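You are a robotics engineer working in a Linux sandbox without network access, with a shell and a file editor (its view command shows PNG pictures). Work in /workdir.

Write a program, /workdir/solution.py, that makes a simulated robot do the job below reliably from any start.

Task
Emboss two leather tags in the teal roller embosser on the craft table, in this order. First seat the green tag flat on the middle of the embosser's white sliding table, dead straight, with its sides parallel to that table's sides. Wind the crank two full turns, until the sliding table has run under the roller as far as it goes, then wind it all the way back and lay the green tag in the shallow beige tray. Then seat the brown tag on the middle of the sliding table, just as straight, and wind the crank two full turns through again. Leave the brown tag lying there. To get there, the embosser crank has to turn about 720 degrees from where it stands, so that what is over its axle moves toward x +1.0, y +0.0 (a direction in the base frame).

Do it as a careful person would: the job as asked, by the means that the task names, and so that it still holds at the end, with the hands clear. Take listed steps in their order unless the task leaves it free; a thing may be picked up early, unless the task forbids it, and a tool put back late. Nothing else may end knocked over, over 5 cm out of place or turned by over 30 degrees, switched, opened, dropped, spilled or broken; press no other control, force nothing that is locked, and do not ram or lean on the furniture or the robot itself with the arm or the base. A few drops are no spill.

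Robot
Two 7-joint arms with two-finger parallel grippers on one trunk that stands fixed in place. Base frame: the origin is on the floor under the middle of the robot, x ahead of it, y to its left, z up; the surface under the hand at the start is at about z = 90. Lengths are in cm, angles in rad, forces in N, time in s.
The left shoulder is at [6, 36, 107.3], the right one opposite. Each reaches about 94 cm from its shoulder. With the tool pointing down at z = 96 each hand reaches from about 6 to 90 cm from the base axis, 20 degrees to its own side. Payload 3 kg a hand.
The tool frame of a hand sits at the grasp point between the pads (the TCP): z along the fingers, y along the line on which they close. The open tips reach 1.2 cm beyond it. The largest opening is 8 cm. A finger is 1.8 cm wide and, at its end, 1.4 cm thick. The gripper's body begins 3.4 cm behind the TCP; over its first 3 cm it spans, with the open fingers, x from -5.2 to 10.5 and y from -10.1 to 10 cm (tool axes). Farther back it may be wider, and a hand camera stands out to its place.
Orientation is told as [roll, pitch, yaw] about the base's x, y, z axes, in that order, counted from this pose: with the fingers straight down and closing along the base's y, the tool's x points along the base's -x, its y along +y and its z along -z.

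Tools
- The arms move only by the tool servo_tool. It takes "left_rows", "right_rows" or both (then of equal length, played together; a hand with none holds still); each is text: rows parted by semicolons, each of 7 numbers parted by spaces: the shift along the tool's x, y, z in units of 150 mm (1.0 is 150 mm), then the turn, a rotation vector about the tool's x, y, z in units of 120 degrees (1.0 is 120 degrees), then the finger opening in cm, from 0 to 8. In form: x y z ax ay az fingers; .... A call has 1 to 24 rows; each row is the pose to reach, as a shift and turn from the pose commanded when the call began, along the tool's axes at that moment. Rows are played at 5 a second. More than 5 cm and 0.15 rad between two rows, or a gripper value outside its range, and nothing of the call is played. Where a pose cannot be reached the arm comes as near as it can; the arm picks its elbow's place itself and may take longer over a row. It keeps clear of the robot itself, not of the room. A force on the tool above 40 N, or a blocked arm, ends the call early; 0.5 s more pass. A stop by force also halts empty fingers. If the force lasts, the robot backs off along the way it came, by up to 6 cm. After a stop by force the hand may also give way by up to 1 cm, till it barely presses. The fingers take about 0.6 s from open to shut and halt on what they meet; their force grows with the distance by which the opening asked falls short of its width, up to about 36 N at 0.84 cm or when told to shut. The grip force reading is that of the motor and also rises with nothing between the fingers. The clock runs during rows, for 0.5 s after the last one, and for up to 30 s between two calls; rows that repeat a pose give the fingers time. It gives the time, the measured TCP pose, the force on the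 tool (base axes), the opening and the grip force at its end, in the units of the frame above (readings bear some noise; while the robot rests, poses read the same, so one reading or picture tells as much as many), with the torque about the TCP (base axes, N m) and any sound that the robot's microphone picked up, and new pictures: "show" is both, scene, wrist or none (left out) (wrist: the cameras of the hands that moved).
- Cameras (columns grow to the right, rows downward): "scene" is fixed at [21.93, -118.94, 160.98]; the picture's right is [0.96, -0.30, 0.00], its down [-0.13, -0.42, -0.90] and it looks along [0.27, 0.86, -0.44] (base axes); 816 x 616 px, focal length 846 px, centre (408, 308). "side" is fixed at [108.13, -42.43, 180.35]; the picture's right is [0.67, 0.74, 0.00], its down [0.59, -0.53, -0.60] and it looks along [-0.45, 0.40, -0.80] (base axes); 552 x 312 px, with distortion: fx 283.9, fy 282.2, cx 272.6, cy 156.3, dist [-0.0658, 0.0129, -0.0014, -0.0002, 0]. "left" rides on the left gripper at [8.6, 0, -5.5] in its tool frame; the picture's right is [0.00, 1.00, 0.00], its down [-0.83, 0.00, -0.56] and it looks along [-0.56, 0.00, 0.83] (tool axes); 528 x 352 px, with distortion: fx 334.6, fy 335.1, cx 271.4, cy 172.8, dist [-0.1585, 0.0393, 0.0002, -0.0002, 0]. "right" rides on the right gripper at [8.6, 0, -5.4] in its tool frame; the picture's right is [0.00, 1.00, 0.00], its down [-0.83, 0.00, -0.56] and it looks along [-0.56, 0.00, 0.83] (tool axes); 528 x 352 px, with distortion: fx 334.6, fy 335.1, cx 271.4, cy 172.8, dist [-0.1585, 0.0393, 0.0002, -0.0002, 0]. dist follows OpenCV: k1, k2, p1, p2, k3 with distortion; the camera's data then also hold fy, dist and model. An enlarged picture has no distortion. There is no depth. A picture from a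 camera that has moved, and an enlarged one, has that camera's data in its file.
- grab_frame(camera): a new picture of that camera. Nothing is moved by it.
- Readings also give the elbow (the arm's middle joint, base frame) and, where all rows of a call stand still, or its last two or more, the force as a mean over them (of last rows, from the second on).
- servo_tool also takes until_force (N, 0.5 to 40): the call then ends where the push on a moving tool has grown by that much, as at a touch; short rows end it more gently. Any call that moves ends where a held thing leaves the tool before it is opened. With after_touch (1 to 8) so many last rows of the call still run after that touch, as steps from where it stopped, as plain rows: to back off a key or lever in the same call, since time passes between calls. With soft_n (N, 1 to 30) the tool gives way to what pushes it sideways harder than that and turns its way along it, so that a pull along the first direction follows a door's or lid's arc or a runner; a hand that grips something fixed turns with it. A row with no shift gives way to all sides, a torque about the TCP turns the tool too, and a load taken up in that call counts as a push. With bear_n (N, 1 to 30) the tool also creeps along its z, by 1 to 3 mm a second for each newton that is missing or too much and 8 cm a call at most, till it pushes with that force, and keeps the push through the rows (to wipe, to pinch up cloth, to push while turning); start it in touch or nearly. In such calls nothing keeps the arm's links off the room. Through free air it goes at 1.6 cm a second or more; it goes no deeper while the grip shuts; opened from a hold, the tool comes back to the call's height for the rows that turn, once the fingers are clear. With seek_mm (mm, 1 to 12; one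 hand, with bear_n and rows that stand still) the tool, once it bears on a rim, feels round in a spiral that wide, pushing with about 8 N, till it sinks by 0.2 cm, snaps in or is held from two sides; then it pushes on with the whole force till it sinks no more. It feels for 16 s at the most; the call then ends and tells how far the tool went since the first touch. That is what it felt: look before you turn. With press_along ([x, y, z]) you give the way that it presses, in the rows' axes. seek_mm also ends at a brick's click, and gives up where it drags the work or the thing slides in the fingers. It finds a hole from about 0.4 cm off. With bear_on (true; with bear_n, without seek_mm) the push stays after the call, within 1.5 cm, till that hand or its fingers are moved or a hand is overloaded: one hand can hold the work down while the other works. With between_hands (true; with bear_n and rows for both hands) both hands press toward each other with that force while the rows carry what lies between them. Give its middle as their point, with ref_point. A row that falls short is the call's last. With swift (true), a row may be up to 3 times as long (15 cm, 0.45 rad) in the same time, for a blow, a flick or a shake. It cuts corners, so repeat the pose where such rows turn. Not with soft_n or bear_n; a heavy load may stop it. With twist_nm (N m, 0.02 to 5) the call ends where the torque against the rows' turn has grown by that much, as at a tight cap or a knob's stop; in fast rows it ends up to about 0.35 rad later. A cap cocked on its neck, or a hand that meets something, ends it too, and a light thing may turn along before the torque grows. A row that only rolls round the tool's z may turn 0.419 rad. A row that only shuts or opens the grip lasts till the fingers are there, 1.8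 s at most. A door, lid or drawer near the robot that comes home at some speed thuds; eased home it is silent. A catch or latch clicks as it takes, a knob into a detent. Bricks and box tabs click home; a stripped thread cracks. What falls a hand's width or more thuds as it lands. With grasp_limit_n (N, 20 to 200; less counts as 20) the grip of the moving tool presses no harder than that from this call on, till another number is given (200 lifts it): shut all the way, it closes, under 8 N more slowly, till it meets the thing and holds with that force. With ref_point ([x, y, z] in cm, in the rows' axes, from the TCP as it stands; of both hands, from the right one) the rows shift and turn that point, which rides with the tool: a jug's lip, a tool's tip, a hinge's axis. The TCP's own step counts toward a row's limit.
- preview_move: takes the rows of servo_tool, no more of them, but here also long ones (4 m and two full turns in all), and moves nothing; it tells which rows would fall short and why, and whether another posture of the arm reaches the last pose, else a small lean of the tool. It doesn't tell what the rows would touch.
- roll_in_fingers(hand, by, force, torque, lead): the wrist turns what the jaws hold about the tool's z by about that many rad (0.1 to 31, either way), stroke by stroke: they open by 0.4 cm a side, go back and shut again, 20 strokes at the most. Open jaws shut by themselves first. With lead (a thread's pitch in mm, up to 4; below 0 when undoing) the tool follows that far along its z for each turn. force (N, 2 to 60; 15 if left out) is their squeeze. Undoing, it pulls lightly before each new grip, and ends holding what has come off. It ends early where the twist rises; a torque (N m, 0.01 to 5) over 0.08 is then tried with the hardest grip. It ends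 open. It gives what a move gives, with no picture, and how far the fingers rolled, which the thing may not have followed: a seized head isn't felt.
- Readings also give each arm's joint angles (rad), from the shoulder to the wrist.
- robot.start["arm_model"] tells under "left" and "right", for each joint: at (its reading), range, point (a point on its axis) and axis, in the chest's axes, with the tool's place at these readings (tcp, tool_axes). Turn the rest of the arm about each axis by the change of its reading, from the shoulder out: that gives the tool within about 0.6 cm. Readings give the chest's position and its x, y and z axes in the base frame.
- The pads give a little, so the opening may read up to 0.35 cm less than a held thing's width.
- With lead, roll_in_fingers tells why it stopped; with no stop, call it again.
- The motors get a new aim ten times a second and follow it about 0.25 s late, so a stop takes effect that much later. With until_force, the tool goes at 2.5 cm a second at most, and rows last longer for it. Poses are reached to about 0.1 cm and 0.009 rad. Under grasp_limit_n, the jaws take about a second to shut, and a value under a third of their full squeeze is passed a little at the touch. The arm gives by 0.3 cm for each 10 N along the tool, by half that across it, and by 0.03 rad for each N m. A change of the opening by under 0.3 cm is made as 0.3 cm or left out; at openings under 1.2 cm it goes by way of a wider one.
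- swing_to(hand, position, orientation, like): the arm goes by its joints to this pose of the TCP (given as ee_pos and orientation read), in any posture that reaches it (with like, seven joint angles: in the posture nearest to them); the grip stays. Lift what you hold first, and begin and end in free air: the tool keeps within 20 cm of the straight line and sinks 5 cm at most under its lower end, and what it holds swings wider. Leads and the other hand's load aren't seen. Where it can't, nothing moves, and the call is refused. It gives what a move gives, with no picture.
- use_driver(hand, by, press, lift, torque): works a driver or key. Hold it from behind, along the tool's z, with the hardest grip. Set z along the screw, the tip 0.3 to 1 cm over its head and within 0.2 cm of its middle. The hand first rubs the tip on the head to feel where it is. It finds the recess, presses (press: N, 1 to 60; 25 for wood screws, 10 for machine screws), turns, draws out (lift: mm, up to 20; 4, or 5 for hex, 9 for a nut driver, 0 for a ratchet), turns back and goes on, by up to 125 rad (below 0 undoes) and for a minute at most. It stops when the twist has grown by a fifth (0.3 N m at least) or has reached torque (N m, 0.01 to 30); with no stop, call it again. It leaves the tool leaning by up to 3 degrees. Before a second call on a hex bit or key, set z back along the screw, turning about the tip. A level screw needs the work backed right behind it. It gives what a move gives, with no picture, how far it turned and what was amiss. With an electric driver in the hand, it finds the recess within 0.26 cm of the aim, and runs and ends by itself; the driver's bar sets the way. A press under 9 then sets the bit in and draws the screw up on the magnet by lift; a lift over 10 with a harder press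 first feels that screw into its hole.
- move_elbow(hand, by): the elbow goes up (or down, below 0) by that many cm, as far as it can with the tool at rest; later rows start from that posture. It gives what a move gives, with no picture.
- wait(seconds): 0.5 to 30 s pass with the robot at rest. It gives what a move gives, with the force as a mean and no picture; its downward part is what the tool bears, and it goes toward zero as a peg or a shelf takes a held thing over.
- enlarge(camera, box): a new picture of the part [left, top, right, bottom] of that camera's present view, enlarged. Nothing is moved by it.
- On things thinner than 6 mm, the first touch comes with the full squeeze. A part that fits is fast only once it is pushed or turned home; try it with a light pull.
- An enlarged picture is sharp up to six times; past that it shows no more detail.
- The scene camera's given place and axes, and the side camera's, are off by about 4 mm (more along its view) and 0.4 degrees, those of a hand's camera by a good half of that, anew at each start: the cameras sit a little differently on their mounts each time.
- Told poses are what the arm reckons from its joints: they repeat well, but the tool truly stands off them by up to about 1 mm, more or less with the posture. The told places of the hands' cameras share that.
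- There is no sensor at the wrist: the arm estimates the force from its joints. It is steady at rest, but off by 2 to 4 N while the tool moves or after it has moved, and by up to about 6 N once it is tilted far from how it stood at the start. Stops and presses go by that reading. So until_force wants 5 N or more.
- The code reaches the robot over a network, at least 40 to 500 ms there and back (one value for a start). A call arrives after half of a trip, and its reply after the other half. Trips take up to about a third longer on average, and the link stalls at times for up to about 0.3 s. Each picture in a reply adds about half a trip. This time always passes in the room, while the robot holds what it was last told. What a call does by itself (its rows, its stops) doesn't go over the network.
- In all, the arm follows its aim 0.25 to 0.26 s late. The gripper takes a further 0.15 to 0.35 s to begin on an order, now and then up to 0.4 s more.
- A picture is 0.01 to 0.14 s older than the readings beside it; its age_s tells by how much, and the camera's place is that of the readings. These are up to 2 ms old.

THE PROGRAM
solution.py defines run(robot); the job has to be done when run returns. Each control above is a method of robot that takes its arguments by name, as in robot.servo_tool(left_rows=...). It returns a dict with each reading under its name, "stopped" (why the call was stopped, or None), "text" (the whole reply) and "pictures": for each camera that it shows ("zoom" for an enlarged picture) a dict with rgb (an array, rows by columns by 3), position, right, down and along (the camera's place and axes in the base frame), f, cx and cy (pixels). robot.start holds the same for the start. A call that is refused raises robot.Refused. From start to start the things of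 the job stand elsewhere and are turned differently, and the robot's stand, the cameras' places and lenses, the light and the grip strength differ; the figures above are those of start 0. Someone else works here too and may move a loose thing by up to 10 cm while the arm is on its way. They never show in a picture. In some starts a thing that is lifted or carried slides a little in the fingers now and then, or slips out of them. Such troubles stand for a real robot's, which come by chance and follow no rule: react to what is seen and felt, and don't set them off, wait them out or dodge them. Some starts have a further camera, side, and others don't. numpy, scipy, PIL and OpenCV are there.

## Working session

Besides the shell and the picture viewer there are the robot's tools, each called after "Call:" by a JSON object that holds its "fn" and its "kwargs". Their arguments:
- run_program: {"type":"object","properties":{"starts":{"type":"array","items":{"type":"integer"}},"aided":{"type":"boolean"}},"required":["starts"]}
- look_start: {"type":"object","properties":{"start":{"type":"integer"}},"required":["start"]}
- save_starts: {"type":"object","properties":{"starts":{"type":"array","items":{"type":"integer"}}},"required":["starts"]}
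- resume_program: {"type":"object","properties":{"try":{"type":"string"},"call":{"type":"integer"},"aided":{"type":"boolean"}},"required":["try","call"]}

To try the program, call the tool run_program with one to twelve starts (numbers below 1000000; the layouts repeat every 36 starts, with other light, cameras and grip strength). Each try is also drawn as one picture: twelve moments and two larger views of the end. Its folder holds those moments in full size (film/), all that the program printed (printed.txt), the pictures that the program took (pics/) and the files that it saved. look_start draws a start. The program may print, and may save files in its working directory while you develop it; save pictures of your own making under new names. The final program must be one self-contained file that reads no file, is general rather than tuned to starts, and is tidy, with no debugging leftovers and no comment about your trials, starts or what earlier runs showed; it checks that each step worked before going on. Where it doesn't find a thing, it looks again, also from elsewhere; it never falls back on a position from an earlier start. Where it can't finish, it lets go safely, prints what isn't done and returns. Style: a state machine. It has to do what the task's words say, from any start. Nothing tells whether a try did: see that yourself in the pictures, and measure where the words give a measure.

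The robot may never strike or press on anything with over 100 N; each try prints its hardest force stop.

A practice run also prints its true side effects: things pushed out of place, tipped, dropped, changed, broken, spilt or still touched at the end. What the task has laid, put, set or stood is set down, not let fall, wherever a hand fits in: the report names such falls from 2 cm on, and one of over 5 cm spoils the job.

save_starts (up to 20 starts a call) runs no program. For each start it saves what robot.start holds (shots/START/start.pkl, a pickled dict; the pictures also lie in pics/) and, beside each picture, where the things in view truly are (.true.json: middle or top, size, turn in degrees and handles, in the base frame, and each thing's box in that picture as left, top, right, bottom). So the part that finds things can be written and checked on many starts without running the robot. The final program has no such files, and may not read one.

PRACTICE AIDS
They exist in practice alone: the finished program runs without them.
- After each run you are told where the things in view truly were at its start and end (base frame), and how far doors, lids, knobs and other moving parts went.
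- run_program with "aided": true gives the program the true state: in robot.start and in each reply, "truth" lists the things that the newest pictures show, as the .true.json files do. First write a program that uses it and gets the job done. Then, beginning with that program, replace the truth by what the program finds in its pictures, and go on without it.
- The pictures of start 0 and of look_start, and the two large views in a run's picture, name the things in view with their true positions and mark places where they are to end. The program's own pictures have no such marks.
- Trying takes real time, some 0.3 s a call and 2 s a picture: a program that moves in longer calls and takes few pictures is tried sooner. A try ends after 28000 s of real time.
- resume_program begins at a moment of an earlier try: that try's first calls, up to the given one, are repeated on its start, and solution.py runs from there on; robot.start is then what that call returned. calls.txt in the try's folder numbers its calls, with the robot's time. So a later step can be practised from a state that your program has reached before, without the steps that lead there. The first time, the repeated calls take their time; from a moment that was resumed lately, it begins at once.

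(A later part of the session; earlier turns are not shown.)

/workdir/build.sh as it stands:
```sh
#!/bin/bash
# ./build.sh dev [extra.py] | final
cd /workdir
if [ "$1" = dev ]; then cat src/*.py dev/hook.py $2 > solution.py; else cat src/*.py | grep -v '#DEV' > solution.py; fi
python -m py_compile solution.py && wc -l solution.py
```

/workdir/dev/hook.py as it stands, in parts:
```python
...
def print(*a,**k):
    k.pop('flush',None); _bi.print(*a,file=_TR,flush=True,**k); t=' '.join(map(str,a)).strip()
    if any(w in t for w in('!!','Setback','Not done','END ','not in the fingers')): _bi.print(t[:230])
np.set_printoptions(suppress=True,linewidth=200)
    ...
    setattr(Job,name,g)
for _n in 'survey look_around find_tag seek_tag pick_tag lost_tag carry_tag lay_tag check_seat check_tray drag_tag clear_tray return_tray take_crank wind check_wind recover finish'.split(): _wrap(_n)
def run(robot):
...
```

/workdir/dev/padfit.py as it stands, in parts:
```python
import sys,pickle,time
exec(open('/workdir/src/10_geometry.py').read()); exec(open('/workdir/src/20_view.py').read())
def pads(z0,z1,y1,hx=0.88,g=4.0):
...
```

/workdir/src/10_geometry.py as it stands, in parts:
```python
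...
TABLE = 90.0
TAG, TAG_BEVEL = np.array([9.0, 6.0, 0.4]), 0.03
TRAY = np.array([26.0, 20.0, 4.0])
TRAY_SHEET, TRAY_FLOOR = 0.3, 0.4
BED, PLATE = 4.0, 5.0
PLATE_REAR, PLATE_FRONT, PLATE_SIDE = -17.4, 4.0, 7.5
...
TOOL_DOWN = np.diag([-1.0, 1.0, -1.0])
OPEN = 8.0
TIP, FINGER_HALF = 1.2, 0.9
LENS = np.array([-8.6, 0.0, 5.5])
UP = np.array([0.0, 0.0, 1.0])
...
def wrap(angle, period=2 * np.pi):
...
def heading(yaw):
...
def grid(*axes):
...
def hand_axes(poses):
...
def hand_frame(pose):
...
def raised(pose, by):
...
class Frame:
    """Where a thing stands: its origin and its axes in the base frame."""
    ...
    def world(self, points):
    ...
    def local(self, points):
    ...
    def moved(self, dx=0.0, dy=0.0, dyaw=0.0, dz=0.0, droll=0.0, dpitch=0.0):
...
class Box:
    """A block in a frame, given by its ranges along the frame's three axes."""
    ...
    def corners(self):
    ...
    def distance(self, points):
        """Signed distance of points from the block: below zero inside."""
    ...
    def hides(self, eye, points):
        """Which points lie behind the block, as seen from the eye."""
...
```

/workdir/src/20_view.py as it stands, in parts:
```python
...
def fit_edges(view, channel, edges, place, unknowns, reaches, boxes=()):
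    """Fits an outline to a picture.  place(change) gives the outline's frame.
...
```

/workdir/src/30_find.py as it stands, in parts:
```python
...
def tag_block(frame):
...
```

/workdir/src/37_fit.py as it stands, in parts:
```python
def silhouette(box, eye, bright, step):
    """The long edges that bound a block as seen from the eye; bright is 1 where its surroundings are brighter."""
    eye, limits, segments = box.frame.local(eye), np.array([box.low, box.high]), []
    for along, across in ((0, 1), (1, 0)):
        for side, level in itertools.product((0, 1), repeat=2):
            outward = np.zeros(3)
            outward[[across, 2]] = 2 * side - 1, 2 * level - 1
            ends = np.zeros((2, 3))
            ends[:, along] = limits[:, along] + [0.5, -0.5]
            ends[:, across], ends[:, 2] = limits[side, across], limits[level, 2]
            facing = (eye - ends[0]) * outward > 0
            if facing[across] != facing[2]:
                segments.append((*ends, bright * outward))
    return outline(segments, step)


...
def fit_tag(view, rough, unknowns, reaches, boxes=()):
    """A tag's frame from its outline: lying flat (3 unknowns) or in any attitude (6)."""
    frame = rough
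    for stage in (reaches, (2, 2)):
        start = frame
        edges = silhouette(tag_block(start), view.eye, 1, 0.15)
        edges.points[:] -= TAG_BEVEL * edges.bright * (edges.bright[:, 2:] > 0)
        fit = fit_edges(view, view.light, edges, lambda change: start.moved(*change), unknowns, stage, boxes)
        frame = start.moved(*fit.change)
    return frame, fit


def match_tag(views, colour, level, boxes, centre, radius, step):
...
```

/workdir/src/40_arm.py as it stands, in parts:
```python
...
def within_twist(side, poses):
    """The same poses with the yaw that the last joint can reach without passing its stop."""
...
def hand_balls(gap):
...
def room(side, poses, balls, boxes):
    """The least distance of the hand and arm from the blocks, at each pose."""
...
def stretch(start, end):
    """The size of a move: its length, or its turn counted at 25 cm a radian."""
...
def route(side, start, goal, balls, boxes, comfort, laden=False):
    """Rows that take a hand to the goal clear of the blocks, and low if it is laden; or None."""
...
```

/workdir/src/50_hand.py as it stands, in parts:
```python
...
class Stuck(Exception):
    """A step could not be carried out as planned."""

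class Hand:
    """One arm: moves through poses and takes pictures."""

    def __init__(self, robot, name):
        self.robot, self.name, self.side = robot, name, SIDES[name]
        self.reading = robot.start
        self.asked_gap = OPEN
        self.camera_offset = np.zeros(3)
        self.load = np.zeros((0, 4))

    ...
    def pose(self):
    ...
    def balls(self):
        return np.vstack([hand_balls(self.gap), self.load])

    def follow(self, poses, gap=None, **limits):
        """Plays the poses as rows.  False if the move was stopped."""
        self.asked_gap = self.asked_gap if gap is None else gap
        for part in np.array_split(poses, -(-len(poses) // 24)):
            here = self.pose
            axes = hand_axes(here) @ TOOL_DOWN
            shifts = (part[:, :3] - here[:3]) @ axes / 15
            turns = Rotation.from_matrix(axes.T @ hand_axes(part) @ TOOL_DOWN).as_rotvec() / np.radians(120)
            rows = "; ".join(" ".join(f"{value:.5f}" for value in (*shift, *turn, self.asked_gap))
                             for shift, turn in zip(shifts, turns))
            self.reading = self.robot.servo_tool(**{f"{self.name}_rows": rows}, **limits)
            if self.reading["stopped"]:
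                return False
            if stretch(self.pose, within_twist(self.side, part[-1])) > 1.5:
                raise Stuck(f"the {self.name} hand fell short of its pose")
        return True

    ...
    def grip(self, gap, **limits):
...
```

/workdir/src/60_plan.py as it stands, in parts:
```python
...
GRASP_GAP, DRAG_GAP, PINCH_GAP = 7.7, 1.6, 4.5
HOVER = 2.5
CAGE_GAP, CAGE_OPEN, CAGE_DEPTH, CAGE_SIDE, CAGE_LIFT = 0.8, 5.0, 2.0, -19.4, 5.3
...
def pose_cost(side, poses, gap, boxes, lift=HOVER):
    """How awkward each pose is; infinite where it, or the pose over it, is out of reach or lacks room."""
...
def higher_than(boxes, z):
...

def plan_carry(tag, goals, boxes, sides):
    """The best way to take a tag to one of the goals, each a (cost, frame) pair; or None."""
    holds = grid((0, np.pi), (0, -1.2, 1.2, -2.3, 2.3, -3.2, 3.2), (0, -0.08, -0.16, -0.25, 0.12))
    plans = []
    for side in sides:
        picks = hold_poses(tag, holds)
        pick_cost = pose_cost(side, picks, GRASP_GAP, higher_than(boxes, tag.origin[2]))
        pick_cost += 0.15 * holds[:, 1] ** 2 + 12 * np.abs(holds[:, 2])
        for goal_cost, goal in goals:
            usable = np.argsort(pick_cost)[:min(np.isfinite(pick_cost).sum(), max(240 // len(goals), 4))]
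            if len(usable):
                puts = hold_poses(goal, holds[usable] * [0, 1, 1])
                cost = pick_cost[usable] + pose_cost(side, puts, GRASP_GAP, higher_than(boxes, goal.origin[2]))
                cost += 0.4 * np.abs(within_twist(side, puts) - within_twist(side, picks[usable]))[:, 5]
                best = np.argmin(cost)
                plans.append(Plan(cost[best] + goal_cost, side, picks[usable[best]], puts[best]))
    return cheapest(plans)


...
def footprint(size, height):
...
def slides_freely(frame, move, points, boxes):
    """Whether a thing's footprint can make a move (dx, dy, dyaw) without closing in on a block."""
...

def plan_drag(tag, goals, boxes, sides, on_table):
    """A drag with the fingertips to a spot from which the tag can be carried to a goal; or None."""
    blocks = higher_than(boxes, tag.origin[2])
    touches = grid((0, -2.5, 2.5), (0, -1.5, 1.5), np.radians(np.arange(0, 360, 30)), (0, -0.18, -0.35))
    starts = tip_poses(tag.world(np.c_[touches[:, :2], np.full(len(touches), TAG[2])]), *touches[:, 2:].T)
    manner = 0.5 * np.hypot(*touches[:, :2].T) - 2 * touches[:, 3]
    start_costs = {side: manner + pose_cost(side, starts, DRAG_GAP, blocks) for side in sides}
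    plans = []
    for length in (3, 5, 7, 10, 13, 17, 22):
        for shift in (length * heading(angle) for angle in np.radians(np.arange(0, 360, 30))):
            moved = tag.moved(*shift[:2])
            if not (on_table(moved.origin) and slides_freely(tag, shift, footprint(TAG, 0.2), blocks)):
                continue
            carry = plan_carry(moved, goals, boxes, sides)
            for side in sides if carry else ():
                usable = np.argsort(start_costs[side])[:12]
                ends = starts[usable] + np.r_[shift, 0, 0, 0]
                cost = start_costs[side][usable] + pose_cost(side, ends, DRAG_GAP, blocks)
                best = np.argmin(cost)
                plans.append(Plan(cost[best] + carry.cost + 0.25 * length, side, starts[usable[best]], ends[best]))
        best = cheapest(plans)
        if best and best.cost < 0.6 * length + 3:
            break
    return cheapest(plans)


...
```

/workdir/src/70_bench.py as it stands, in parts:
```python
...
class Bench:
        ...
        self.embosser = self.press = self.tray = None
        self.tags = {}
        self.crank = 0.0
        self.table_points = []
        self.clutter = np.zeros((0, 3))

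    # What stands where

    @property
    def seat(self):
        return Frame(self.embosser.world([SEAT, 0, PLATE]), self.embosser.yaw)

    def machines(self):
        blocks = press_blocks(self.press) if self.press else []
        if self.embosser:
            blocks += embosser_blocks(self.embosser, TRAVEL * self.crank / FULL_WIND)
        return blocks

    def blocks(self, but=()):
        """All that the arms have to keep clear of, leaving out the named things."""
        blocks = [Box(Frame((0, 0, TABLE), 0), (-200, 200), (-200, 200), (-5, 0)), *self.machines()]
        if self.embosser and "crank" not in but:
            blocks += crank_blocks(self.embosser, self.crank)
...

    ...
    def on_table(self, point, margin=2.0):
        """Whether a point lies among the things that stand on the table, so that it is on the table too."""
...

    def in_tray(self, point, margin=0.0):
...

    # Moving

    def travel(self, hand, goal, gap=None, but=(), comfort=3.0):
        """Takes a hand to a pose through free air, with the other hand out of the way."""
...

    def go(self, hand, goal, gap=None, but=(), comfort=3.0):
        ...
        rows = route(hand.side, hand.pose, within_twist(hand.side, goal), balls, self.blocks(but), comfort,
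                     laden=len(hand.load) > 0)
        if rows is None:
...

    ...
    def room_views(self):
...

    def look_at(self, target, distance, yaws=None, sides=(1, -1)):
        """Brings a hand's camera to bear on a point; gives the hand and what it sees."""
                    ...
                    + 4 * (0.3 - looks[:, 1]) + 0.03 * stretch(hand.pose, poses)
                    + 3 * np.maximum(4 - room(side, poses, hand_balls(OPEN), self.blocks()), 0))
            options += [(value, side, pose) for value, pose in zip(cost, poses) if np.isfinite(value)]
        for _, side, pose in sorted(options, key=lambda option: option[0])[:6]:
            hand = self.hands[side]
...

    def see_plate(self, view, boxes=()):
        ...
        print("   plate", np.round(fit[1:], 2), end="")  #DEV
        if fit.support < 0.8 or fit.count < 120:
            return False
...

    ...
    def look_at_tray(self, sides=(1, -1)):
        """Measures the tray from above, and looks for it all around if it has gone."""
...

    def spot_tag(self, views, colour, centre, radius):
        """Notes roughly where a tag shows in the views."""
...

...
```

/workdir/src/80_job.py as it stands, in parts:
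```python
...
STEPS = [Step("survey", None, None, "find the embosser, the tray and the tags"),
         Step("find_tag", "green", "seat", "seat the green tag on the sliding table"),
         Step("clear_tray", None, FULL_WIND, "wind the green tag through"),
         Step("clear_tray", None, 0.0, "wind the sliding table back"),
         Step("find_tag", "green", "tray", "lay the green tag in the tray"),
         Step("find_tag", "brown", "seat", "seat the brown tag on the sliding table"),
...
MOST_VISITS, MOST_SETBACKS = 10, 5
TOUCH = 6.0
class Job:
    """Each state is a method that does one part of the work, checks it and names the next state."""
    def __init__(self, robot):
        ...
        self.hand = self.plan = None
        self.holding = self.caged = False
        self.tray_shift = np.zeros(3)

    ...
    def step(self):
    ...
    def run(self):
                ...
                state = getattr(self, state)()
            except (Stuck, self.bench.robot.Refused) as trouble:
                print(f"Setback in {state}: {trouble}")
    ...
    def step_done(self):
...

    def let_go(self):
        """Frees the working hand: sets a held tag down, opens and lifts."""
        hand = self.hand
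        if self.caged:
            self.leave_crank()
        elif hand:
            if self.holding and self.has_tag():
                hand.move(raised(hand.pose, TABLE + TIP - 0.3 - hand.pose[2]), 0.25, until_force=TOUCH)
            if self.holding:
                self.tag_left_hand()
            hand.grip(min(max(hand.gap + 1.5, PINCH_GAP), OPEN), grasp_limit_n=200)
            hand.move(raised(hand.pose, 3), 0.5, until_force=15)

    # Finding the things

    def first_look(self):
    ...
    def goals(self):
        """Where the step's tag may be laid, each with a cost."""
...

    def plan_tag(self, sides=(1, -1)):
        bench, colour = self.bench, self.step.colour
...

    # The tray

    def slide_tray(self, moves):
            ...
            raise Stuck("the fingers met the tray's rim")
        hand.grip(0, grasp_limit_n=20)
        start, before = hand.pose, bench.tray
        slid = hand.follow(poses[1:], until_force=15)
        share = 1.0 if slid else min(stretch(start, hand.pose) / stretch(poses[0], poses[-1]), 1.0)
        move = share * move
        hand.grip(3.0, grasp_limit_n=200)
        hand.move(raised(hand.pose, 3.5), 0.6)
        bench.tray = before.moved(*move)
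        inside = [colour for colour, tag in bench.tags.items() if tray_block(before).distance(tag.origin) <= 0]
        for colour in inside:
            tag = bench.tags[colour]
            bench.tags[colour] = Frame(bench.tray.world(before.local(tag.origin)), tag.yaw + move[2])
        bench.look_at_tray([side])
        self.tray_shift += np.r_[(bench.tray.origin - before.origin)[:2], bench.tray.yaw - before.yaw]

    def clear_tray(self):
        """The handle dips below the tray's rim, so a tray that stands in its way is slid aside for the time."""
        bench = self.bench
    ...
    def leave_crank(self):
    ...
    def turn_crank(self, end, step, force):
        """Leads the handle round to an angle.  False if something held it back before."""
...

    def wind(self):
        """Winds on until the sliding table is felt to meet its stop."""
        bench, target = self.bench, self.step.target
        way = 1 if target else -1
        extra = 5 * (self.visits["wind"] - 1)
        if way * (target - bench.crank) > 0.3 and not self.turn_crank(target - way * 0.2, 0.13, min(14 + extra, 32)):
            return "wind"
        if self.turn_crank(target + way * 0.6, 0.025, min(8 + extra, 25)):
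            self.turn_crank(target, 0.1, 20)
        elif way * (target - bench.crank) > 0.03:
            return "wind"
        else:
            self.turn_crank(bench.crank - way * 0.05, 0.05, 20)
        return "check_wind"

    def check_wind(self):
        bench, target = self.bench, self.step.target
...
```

View /workdir/v/a.png

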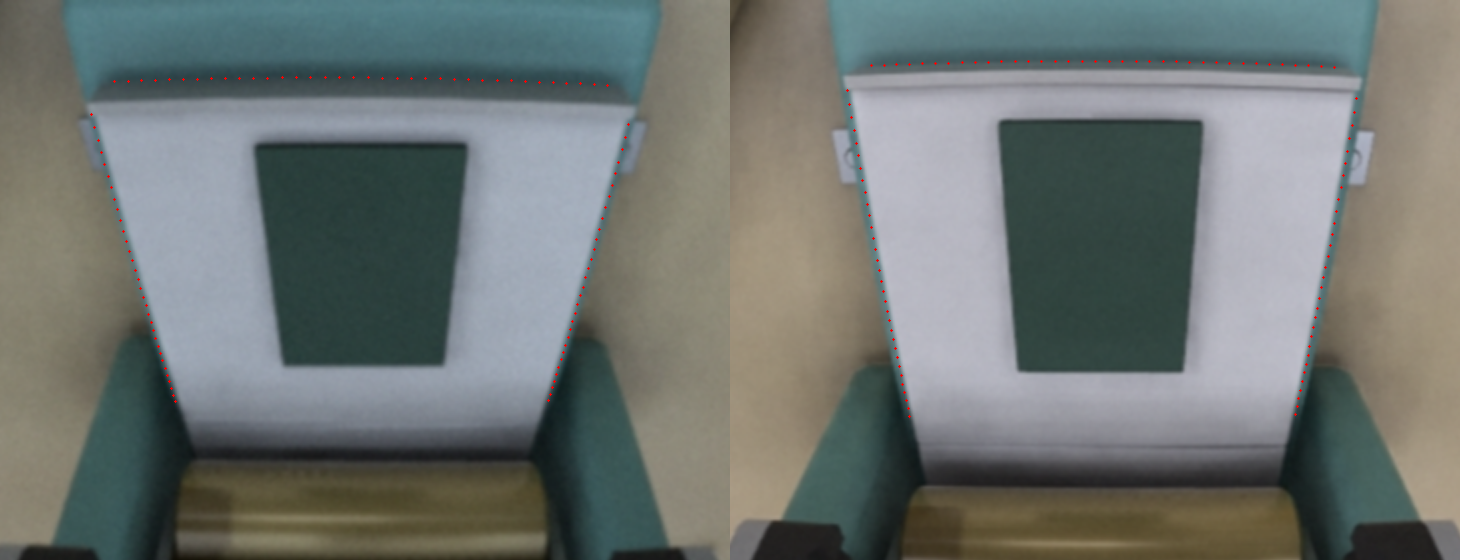

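```bash
cd /workdir && python - <<'E'
def sub(f,a,b):
    s=open(f).read(); assert a in s,(f,a); open(f,'w').write(s.replace(a,b,1))
def between(f,a,b,new):
    s=open(f).read(); i=s.index(a); j=s.index(b,i); open(f,'w').write(s[:i]+new+s[j:])
# bevels
sub('src/10_geometry.py','TAG, TAG_BEVEL = np.array([9.0, 6.0, 0.4]), 0.03','TAG = np.array([9.0, 6.0, 0.4])\nBEVEL = 0.03')
f='src/37_fit.py'
sub(f,'''                segments.append((*ends, bright * outward))''','''                segments.append((*(ends - level * BEVEL * outward), bright * outward))''')
sub(f,'''        edges = silhouette(tag_block(start), view.eye, 1, 0.15)
        edges.points[:] -= TAG_BEVEL * edges.bright * (edges.bright[:, 2:] > 0)
        fit = fit_edges(view, view.light, edges, lambda change: start.moved(*change), unknowns, stage, boxes)''','''        fit = fit_edges(view, view.light, silhouette(tag_block(start), view.eye, 1, 0.15),
                        lambda change: start.moved(*change), unknowns, stage, boxes)''')
# hand
f='src/50_hand.py'
sub(f,'''class Hand:''','''class Slipped(Stuck):
    """The thing that a hand carried has left its fingers."""


class Hand:''')
sub(f,'''            if self.reading["stopped"]:
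                return False
''','''            if self.laden and ("left the tool" in (self.reading["stopped"] or "") or not self.spans_tag):
                raise Slipped("the tag is no longer in the fingers")
            if self.reading["stopped"]:
                return False
''')
sub(f,'''    @property
    def force(self):
        return np.array(self.reading[f"{self.name}_force"])
''','''    @property
    def force(self):  #DEV
        return np.array(self.reading[f"{self.name}_force"])  #DEV

    @property  #DEV
    def spans_tag(self):
        return abs(self.gap - TAG[1]) < 0.5

    @property
    def laden(self):
        return self.held is not None
''')
sub(f,"self.load = np.zeros((0, 4))","self.held = None")
sub(f,'''        return np.vstack([hand_balls(self.gap), self.load])
''','''        edge = self.held.world(footprint(TAG, 0.2)) if self.laden else np.zeros((0, 3))
        return np.vstack([hand_balls(self.gap), np.c_[edge, np.full(len(edge), 0.2)]])
''')
sub(f,'''    """One arm: moves through poses and takes pictures."""''','''    """One arm: moves through poses and takes pictures.  held is a gripped tag's frame within the hand's."""''')
# frames compose
sub('src/10_geometry.py','''    @property
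    def tilt(self):
        return float(np.arccos(min(self.axes[2, 2], 1.0)))
''','''    def outer(self, frame):
        """A frame that is given within this one, in the base frame."""
        return frame_of(self.world(frame.origin), self.axes @ frame.axes)

    def inner(self, frame):
        """A frame that is given in the base frame, within this one."""
        return frame_of(self.local(frame.origin), self.axes.T @ frame.axes)


def frame_of(origin, axes):
    roll, pitch, yaw = Rotation.from_matrix(axes).as_euler("xyz")
    return Frame(origin, yaw, roll, pitch)
''')
# planning
f='src/60_plan.py'
sub(f,'HOVER = 2.5','HOVER, HIGH_HOVER = 2.5, 5.5')
sub(f,'''def plan_carry(tag, goals, boxes, sides):
    """The best way to take a tag to one of the goals, each a (cost, frame) pair; or None."""''','''def plan_carry(tag, goals, boxes, sides, near=None):
    """The best way to take a tag to one of the goals, each a (cost, frame) pair; or None.
    A hold that is near a given pose is preferred."""''')
sub(f,'''np.abs(holds[:, 2])
''','''np.abs(holds[:, 2])
        if near is not None:
            pick_cost += np.minimum(2 * stretch(within_twist(side, near), within_twist(side, picks)), 3)
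''')
sub(f,'def plan_drag(tag, goals, boxes, sides, on_table):','def plan_drag(tag, goals, boxes, sides, supported, lift):')
sub(f,'pose_cost(side, starts, DRAG_GAP, blocks) for','pose_cost(side, starts, DRAG_GAP, blocks, lift) for')
sub(f,'''            if not (on_table(moved.origin) and slides_freely(tag, shift, footprint(TAG, 0.2), blocks)):
                continue
''','''            free = min(box.distance(moved.world(footprint(TAG, 0.2))).min() for box in blocks)
            if not (free > 1 and supported(moved.origin) and slides_freely(tag, shift, footprint(TAG, 0.2), blocks)):
                continue
''')
# bench
f='src/70_bench.py'
sub(f,"laden=len(hand.load) > 0)","hand.laden)")
sub(f,'''    # Moving
''','''    def on_plate(self, point):
        return np.all(np.abs(self.seat.local(point)[:2]) < [6.0, PLATE_SIDE])

    # Moving
''')
sub(f,'''                    + 3 * np.maximum(4 - room(side, poses, hand_balls(OPEN), self.blocks()), 0))
''','''                    + 3 * np.maximum(4 - room(side, poses, hand_balls(OPEN), self.blocks()), 0)
                    + [20 * self.hidden_share(hand_frame(pose).world(LENS), target) for pose in poses])
''')
sub(f,'''    def look_at(''','''    def hidden_share(self, eye, target):
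        """How much of the ground round a target the machines would hide from the eye."""
        points = target + grid((-4, 0, 4), (-4, 0, 4), [TAG[2]])
        return np.mean(np.any([box.hides(eye, points) for box in self.machines()], 0))

    def look_at(''')
sub(f,"if fit.support < 0.8 or fit.count < 120:","if fit.support < 0.7 or fit.count < 120:")
between(f,'    def spot_tag(','@@END@@','') if False else None
s=open(f).read(); i=s.index('    def spot_tag(')
s=s[:i]+'''    def tag_matches(self, views, colour, centre, radius, step):
        """Where a tag's colour shows, on the table or in the tray and on the white table; the best first."""
        matches = []
        for level in (0, PLATE):
            hiding = higher_than(self.machines(), TABLE + level)
            rough, score = match_tag(views, colour, level, hiding, centre, radius, step)
            if score > 0.35 and (self.on_plate(rough.origin) or not level):
                matches.append((score, rough.moved(dz=TRAY_FLOOR * self.in_tray(rough.origin))))
        return sorted(matches, key=lambda match: -match[0])

    def spot_tag(self, views, colour, centre, radius):
        """Notes roughly where a tag shows in the views."""
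        matches = self.tag_matches(views, colour, centre, radius, 0.5)
        if matches:
            self.tags[colour] = matches[0][1]
        return bool(matches)

    def see_tag(self, view, colour, centre, radius):
        """Measures a tag that lies flat."""
        for score, rough in self.tag_matches([view], colour, centre, radius, 0.25):
            frame, fit = fit_tag(view, rough, 3, (10, 5, 3), higher_than(self.machines(), rough.origin[2]))
            print("   tag", rough.origin[2], "%.2f" % score, np.round(fit[1:], 2), end="")  #DEV
            if fit.support > 0.7 and fit.count > 70:
                self.tags[colour] = frame
                return True
        return False

'''
open(f,'w').write(s)
# job
f='src/80_job.py'
sub(f,'''        self.holding = self.caged = False
''','''        self.caged = self.lies_flat = False
''')
sub(f,'''            except (Stuck, self.bench.robot.Refused) as trouble:''','''            except Slipped:
                state = "lost_tag"
            except (Stuck, self.bench.robot.Refused) as trouble:''')
between(f,'    def let_go(self):','    # Finding the things','''    def let_go(self):
        """Frees the working hand: sets a held tag down, if it can where it was taken from, opens and lifts."""
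        hand = self.hand
        if self.caged:
            self.leave_crank()
        elif hand:
            if hand.laden:
                hand.move(raised(hand.pose, 1), 0.5, until_force=15)
                self.bench.go(hand, raised(self.plan.start, HOVER), but=[self.step.colour], comfort=2.0)
                hand.move(raised(hand.pose, TABLE + TIP - 0.3 - hand.pose[2]), 0.25, until_force=TOUCH)
                self.release_tag()
            hand.grip(min(max(hand.gap + 1.5, PINCH_GAP), OPEN), grasp_limit_n=200)
            hand.move(raised(hand.pose, 3), 0.5, until_force=15)

''')
between(f,'    def plan_tag(','    # The tray','''    def plan_tag(self, sides=(1, -1), near=None):
        bench, colour = self.bench, self.step.colour
        self.plan = plan_carry(bench.tags[colour], self.goals(), bench.blocks([colour]), sides, near)
        return self.plan

    def find_tag(self):
        """Looks at the tag where it was last known to be.  One that shows there but has no clear outline leans."""
        bench, colour = self.bench, self.step.colour
        if self.step.target == "tray" and (self.visits["find_tag"] == 1 or self.visits["carry_tag"]):
            bench.look_at_tray()
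        last, plan = bench.tags[colour].origin, self.plan_tag()
        if plan and self.visits["find_tag"] == 1:
            _, view = bench.look_at(last, 27, [plan.start[5]], [plan.side])
        else:
            _, view = bench.look_at(last, 27)
        self.lies_flat = bench.see_tag(view, colour, last, 19)
        if self.lies_flat:
            return "pick_tag"
        if not bench.spot_tag([view], colour, last, 25):
            return "seek_tag"
        return "drag_tag" if np.linalg.norm(bench.tags[colour].origin - last) < 3 else "find_tag"

    def seek_tag(self):
        """Looks for the tag from higher up, each time over another part of the table."""
        bench, colour = self.bench, self.step.colour
        last = bench.tags[colour].origin
        aside = 14 * heading(2.4 * self.visits["seek_tag"]) * (self.visits["seek_tag"] > 1)
        _, view = bench.look_at(last + aside, 45)
        found = bench.spot_tag([view], colour, last, 45) or bench.spot_tag(bench.room_views(), colour, last, 70)
        return "find_tag" if found else "seek_tag"

    def pick_tag(self):
        """Looks once more from just above, lowers the fingertips until they touch, and grips the tag's sides."""
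        bench, colour = self.bench, self.step.colour
        if not self.plan_tag():
            return "drag_tag"
        self.hand = hand = bench.hands[self.plan.side]
        aim = self.plan.start
        bench.travel(hand, raised(aim, HOVER), GRASP_GAP, comfort=2.0)
        if not bench.see_tag(hand.view(), colour, bench.tags[colour].origin, 12):
            return "find_tag"
        if not self.plan_tag([hand.side], aim) or stretch(*within_twist(hand.side, [aim, self.plan.start])) > 1.5:
            return "pick_tag"
        pick = self.plan.start
        hand.move(raised(pick, 1.0), 0.6, until_force=12)
        if hand.move(raised(pick, -0.45), 0.15, until_force=TOUCH):
            hand.move(pick, 0.2)
        print("   touch", (hand.pose - pick)[:3].round(2), hand.force, end="")  #DEV
        if hand.pose[2] > pick[2] + 0.27:
            hand.move(raised(hand.pose, HOVER), 0.6)
            return "find_tag"
        hand.grip(0)
        tag = Frame(bench.tags[colour].origin, pick[5])
        hand.held = hand_frame(pick).inner(tag)
        hand.move(raised(hand.pose, HOVER), 0.5)
        return "carry_tag"

    def release_tag(self):
        """Notes that the tag lies where the hand had it."""
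        tag = hand_frame(self.hand.pose).outer(self.hand.held)
        level = PLATE if self.bench.on_plate(tag.origin) else 0
        self.bench.tags[self.step.colour] = Frame([*tag.origin[:2], TABLE + level], tag.yaw)
        self.hand.held = None

    def lost_tag(self):
        print("The tag is not in the fingers.")
        self.release_tag()
        self.hand.move(raised(self.hand.pose, 2), 0.5, GRASP_GAP, until_force=15)
        return "find_tag"

    def hover_height(self):
        return HOVER if self.step.target == "seat" else HIGH_HOVER

    def carry_tag(self):
        self.bench.travel(self.hand, raised(self.plan.end, self.hover_height()), but=[self.step.colour], comfort=2.0)
        return "lay_tag"

    def lay_tag(self):
        """Sees how the tag sits in the fingers, lowers it until it touches, and lets go."""
        bench, hand, put = self.bench, self.hand, self.plan.end
        if self.step.target == "seat":
            expected = hand_frame(hand.pose).outer(hand.held)
            tag, fit = fit_tag(hand.view(), expected, 6, (30, 15, 8, 4))
            print("   in hand", np.round(fit[1:], 2), expected.local(tag.origin).round(2), np.degrees([tag.roll, tag.pitch, tag.yaw - expected.yaw]).round(2), end="")  #DEV
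            if fit.support > 0.6:
                hand.held = hand_frame(hand.pose).inner(tag)
                aim = bench.seat.outer(tag.inner(hand_frame(hand.pose)))
                put = np.r_[aim.origin, aim.roll, aim.pitch, aim.yaw]
        if hand.move(raised(put, 0.8), 0.5, until_force=12) or hand.pose[2] < put[2] + 1.3:
            hand.move(raised(put, -0.5), 0.15, until_force=TOUCH)
        print("   touch", (hand.pose - within_twist(hand.side, put)).round(3), hand.force, end="")  #DEV
        if hand.pose[2] > put[2] + 0.7:
            raise Stuck("the tag met something before it was down")
        self.release_tag()
        hand.grip(GRASP_GAP)
        hand.move(raised(hand.pose, self.hover_height()), 0.6)
        return "check_seat" if self.step.target == "seat" else "check_tray"

    def check_seat(self):
        bench, colour = self.bench, self.step.colour
        again = self.visits["check_seat"] - 1
        _, view = bench.look_at(bench.seat.origin, 24 + again, [bench.embosser.yaw], (1, -1) if again else [self.hand.side])
        if not bench.see_plate(view):
            return "check_seat"
        self.lies_flat = bench.see_tag(view, colour, bench.seat.origin, 19)
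        if not self.lies_flat:
            return "find_tag"
        tag = bench.tags[colour]
        off = np.linalg.norm(tag.origin - bench.seat.origin)
        askew = np.degrees(abs(wrap(tag.yaw - bench.seat.yaw, np.pi)))
        print(f"The {colour} tag lies {off:.2f} cm off the middle and {askew:.2f} degrees off straight.")
        slack = 1 + 0.4 * again
        return self.step_done() if off < 0.35 * slack and askew < 0.7 * slack else "pick_tag"

    def check_tray(self):
        bench, colour = self.bench, self.step.colour
        view = bench.look_at_tray([self.hand.side])
        seen = bench.see_tag(view, colour, bench.tags[colour].origin, 19)
        inside = seen and all(bench.in_tray(corner) for corner in tag_block(bench.tags[colour]).corners())
        return self.step_done() if inside else "find_tag"

    def drag_tag(self):
        """Draws a tag that leans, or cannot be gripped where it lies, to a better spot with the fingertips."""
        bench, colour = self.bench, self.step.colour
        tag, lift = bench.tags[colour], HOVER if self.lies_flat else HIGH_HOVER + 1
        supported = bench.on_plate if bench.on_plate(tag.origin) else bench.on_table
        plan = plan_drag(tag, self.goals(), bench.blocks([colour]), (1, -1), supported, lift)
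        if plan is None:
            raise Stuck(f"the {colour} tag is out of the hands' reach")
        self.hand = hand = bench.hands[plan.side]
        bench.travel(hand, raised(plan.start, lift), DRAG_GAP, comfort=2.0)
        if not hand.move(raised(plan.start, -0.25), 0.18, until_force=TOUCH):
            print("   touch", (hand.pose - plan.start)[:3].round(2), (plan.end - plan.start)[:2].round(1), end="")  #DEV
            shift = np.r_[(plan.end - plan.start)[:2], 0, 0, 0, 0]
            hand.move(hand.pose + shift, 0.4, bear_n=8, press_along=(-UP @ hand_axes(hand.pose) @ TOOL_DOWN).tolist())
            bench.tags[colour] = tag.moved(*shift[:2])
        hand.move(raised(hand.pose, HOVER), 0.6)
        return "find_tag"

''')
between(f,'        hand.grip(0, grasp_limit_n=20)','    def clear_tray(','''        hand.grip(0, grasp_limit_n=20)
        start, before = hand.pose, bench.tray
        print("   pinch", hand.gap, move.round(2), end="")  #DEV
        if hand.gap < TRAY_SHEET / 3:
            raise Stuck("the fingers missed the tray's wall")
        if not hand.follow(poses[1:], until_force=15):
            move = move * min(stretch(start, hand.pose) / stretch(poses[0], poses[-1]), 1.0)
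        self.tray_shift += move
        bench.move_tray(before.moved(*move))
        hand.grip(3.0, grasp_limit_n=200)
        hand.move(raised(hand.pose, 3.5), 0.6)
        bench.look_at_tray([side])
        surprise = np.r_[(bench.tray.origin - before.origin)[:2], bench.tray.yaw - before.yaw] - move
        print("   surprise", surprise.round(2), end="")  #DEV
        self.tray_shift += surprise

''')
sub('src/70_bench.py','''    # Moving
''','''    def move_tray(self, frame):
        """Notes that the tray has gone to another place, with what lies in it."""
        for colour, tag in self.tags.items():
            if self.in_tray(tag.origin):
                self.tags[colour] = frame.outer(self.tray.inner(tag))
        self.tray = frame

    # Moving
''')
between(f,'    def wind(self):','    def check_wind(','''    def wind(self):
        """Winds on until the sliding table is felt to meet its stop: twice held back at the same angle."""
        bench, target = self.bench, self.step.target
        way = 1 if target else -1
        extra = 4 * (self.visits["wind"] - 1)
        if way * (target - bench.crank) > 0.3 and not self.turn_crank(target - way * 0.2, 0.13, min(15 + extra, 32)):
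            return "wind"
        stops = []
        while len(stops) < 2 or abs(stops[-1] - stops[-2]) > 0.035:
            if self.turn_crank(target + way * 0.6, 0.025, min(8 + extra, 20)):
                raise Stuck("the sliding table met no stop")
            stops.append(bench.crank)
        return "check_wind" if way * (bench.crank - target) > -0.03 else "wind"

''')
E
sed -i "s/for _n in 'survey/for _n in 'survey/" dev/hook.py; ./build.sh dev; sed -n '/def check_wind/,$p' src/80_job.py
```

```text
1620 solution.py
    def check_wind(self):
        bench, target = self.bench, self.step.target
        travel = plate_travel(self.hand.view(), bench.embosser)
        print("   travel %.1f" % travel, end="")  #DEV
        if abs(travel - TRAVEL * target / FULL_WIND) > 3.5:
            self.leave_crank()
            bench.crank = FULL_WIND * travel / TRAVEL
            raise Stuck("the sliding table did not follow the crank")
        if self.steps[1].state != "clear_tray":
            self.leave_crank()
        bench.crank = target
        return self.step_done()


def run(robot):
    Job(robot).run()
```

```bash
cd /workdir && cat > dev/drop.py <<'E'

# ---- dev: drop the tag on purpose near edges to practise recovery
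MOST_VISITS=40; MOST_SETBACKS=8
STEPS[:]=[STEPS[0],STEPS[1],STEPS[4],STEPS[5]]
_rng=np.random.default_rng(int(_tm.time())); _oc=Job.carry_tag
def _carry(self):
    b,h=self.bench,self.hand
    if self.visits['drops']>=3: return _oc(self)
    self.visits['drops']+=1
    rows=route(h.side,h.pose,within_twist(h.side,raised(self.plan.end,self.hover_height())),h.balls,b.blocks([self.step.colour]),2.0,True)
    C=np.array([hand_frame(r).outer(h.held).origin for r in rows]); C[:,2]=92
    d=np.min([np.abs(x.distance(C*[1,1,0]+[0,0,z])) for x,z in [(Box(b.embosser,(-19.7,17),(-9.5,9.5),(-50,50)),90),(Box(b.tray,(-13,13),(-10,10),(-50,50)),90)]],0)
    w=np.exp(-(d/2.2)**2)+1e-4; k=_rng.choice(len(rows),p=w/w.sum())
    b.parked.discard(h.side); h.follow(rows[:k+1]); held=h.held; h.held=None; h.grip(8); h.held=held
    print('\n  DROP at',b.embosser.local(hand_frame(h.pose).outer(held).origin).round(1),end='')
    return 'lost_tag'
Job.carry_tag=_carry
_ov2=Hand.view
def _v2(self,picture=None):
    v=_ov2(self,picture)
    if _ST['state'] in('find_tag','seek_tag') and _ST['truth']:
        print(' T',[(t['centre'],t.get('yaw'),t.get('tilt')) for t in _ST['truth'] if t['name']=='leather tag' and np.linalg.norm(np.array(t['centre'][:2])-self.pose[:2])<16],end='')
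    return v
Hand.view=_v2
E
sed -i "s/'not in the fingers'))/))/" dev/hook.py; ./build.sh dev dev/drop.py
```

```text
1644 solution.py
```

Call:
{"fn": "run_program", "kwargs": {"starts": [11,5], "aided": true}}

```text
start 11: the program ran to its end; ended at 396 s after 174 calls; force stops 0; side effects: none; picture: runs/010_start11/film.png
truly, at the start (base frame, cm): leather tag middle [51.8, 34.4, 90.2], turned 120.0 degrees; embosser table top [53.5, 15.0, 95.0], turned -90.0 degrees; embosser crank middle [65.0, 0.3, 105.3], turned to 0.0 degrees (shut 0.0, open 720.0); finished work tray top [68.4, -8.7, 90.2], turned 179.0 degrees; leather tag middle [43.8, 49.1, 90.2], turned 91.0 degrees; embosser yoke middle [65.0, 15.0, 101.2], slid to -0.0 (shut 0.0, open 0.8); embosser roller middle [65.0, 15.0, 97.8], turned to 0.0 degrees (shut 0.0, open 360.0); finished work tray middle [68.4, -8.7, 92.0], turned 179.0 degrees; embosser table middle [58.3, 15.0, 94.5], slid to 0.0 (shut 0.0, open 16.0); badge press ram middle [59.0, -42.0, 105.1], slid to -0.0 (shut 0.0, open 5.0); badge press lever middle [59.2, -48.1, 127.0], turned to -0.0 degrees (shut 0.0, open 65.0)
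truly, at the end (base frame, cm): leather tag middle [61.1, -22.7, 92.2], turned -1.0 degrees; embosser table top [53.5, 15.0, 95.0], turned -90.0 degrees; embosser crank middle [65.0, 0.3, 105.3], turned to 0.0 degrees (shut 0.0, open 720.0); finished work tray top [68.4, -8.7, 90.2], turned 179.0 degrees; leather tag middle [43.8, 49.1, 90.2], turned 91.0 degrees; badge press lever middle [59.2, -48.1, 127.0], turned to -0.0 degrees (shut 0.0, open 65.0); badge press ram middle [59.0, -42.0, 105.1], slid to -0.0 (shut 0.0, open 5.0); badge blank middle [45.0, -64.0, 90.6], turned -90.0 degrees; badge blank middle [54.0, -64.0, 90.6], turned -90.0 degrees
truly, parts that move: embosser crank turns from 0 (shut) to 720 (open) degrees: 0 at the start, 0 to 0 on the way, 0 at the end; embosser yoke slides from 0 (shut) to 8 (open) mm: -0 at the start, -0 to -0 on the way, -0 at the end; embosser roller turns from 0 (shut) to 360 (open) degrees: 0 at the start, 0 to 0 on the way, 0 at the end; embosser table slides from 0 (shut) to 160 (open) mm: 0 at the start, 0 to 0 on the way, 0 at the end; badge press ram slides from 0 (shut) to 50 (open) mm: -0 at the start, -0 to -0 on the way, -0 at the end; badge press lever turns from 0 (shut) to 65 (open) degrees: -0 at the start, -0 to -0 on the way, -0 at the end; craft pen drawer slides from 0 (shut) to 368 (open) mm: 0 at the start, 0 to 0 on the way, 0 at the end
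Setback in drag_tag: the green tag is out of the hands' reach
Setback in drag_tag: the green tag is out of the hands' reach
Setback in drag_tag: the green tag is out of the hands' reach
Setback in drag_tag: the green tag is out of the hands' reach
Setback in drag_tag: the green tag is out of the hands' reach
Setback in drag_tag: the green tag is out of the hands' reach
Setback in drag_tag: the green tag is out of the hands' reach
Setback in drag_tag: the green tag is out of the hands' reach
Not done: lay the green tag in the tray.
Not done: seat the brown tag on the sliding table.
END calls 174 t 396.2 max elbow dev 14.8 cpu 64

start 5: the program ran to its end; ended at 1395 s after 474 calls; force stops 0; side effects: none; picture: runs/010_start5/film.png
truly, at the start (base frame, cm): leather tag middle [69.9, -42.1, 90.2], turned -38.0 degrees; embosser table top [41.4, -41.4, 95.0], turned -135.0 degrees; embosser crank middle [39.1, -59.9, 105.3], turned to 0.0 degrees (shut 0.0, open 720.0); finished work tray top [38.6, -74.0, 90.2], turned -3.0 degrees; leather tag middle [59.5, -10.3, 90.2], turned -98.0 degrees; embosser yoke middle [49.5, -49.5, 101.2], slid to -0.0 (shut 0.0, open 0.8); embosser roller middle [49.5, -49.5, 97.8], turned to 0.0 degrees (shut 0.0, open 360.0); embosser table middle [44.7, -44.7, 94.5], slid to 0.0 (shut 0.0, open 16.0); finished work tray middle [38.6, -74.0, 92.0], turned -3.0 degrees
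truly, at the end (base frame, cm): leather tag middle [41.1, -76.3, 90.6], turned -169.0 degrees; embosser table top [41.4, -41.4, 95.0], turned -135.0 degrees; embosser crank middle [39.1, -59.9, 105.3], turned to 0.1 degrees (shut 0.0, open 720.0); finished work tray top [38.6, -74.2, 90.2], turned -3.0 degrees; leather tag middle [41.3, -41.3, 95.2], turned -135.0 degrees; embosser yoke middle [49.5, -49.5, 101.2], slid to -0.0 (shut 0.0, open 0.8); embosser roller middle [49.5, -49.5, 97.8], turned to 0.0 degrees (shut 0.0, open 360.0); embosser table middle [44.7, -44.7, 94.5], slid to 0.0 (shut 0.0, open 16.0)
truly, parts that move: embosser crank turns from 0 (shut) to 720 (open) degrees: 0 at the start, 0 to 0.1 on the way, 0.1 at the end; embosser yoke slides from 0 (shut) to 8 (open) mm: -0 at the start, -0 to -0 on the way, -0 at the end; embosser roller turns from 0 (shut) to 360 (open) degrees: 0 at the start, 0 to 0 on the way, 0 at the end; embosser table slides from 0 (shut) to 160 (open) mm: 0 at the start, 0 to 0 on the way, 0 at the end; badge press lever turns from 0 (shut) to 65 (open) degrees: -0 at the start, -0 to -0 on the way, -0 at the end; badge press ram slides from 0 (shut) to 50 (open) mm: -0 at the start, -0 to -0 on the way, -0 at the end; craft pen drawer slides from 0 (shut) to 368 (open) mm: 0 at the start, 0 to 0 on the way, 0 at the end
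!!STOP 372 stopped in row 3 (right hand): the held thing left the tool; the commanded pose is now the measured one [ 41.51 -78.63  97.15  -0.     0.    -1.39] [-0.4, 0.2, -1.8]
!!STOP 400 stopped in row 8 (right hand): the held thing left the tool; the commanded pose is now the measured one [ 53.89 -19.83  93.77   0.     0.    -0.39] [0.1, 1.3, -1.6]
END calls 474 t 1394.6 max elbow dev 18.2 cpu 129
```

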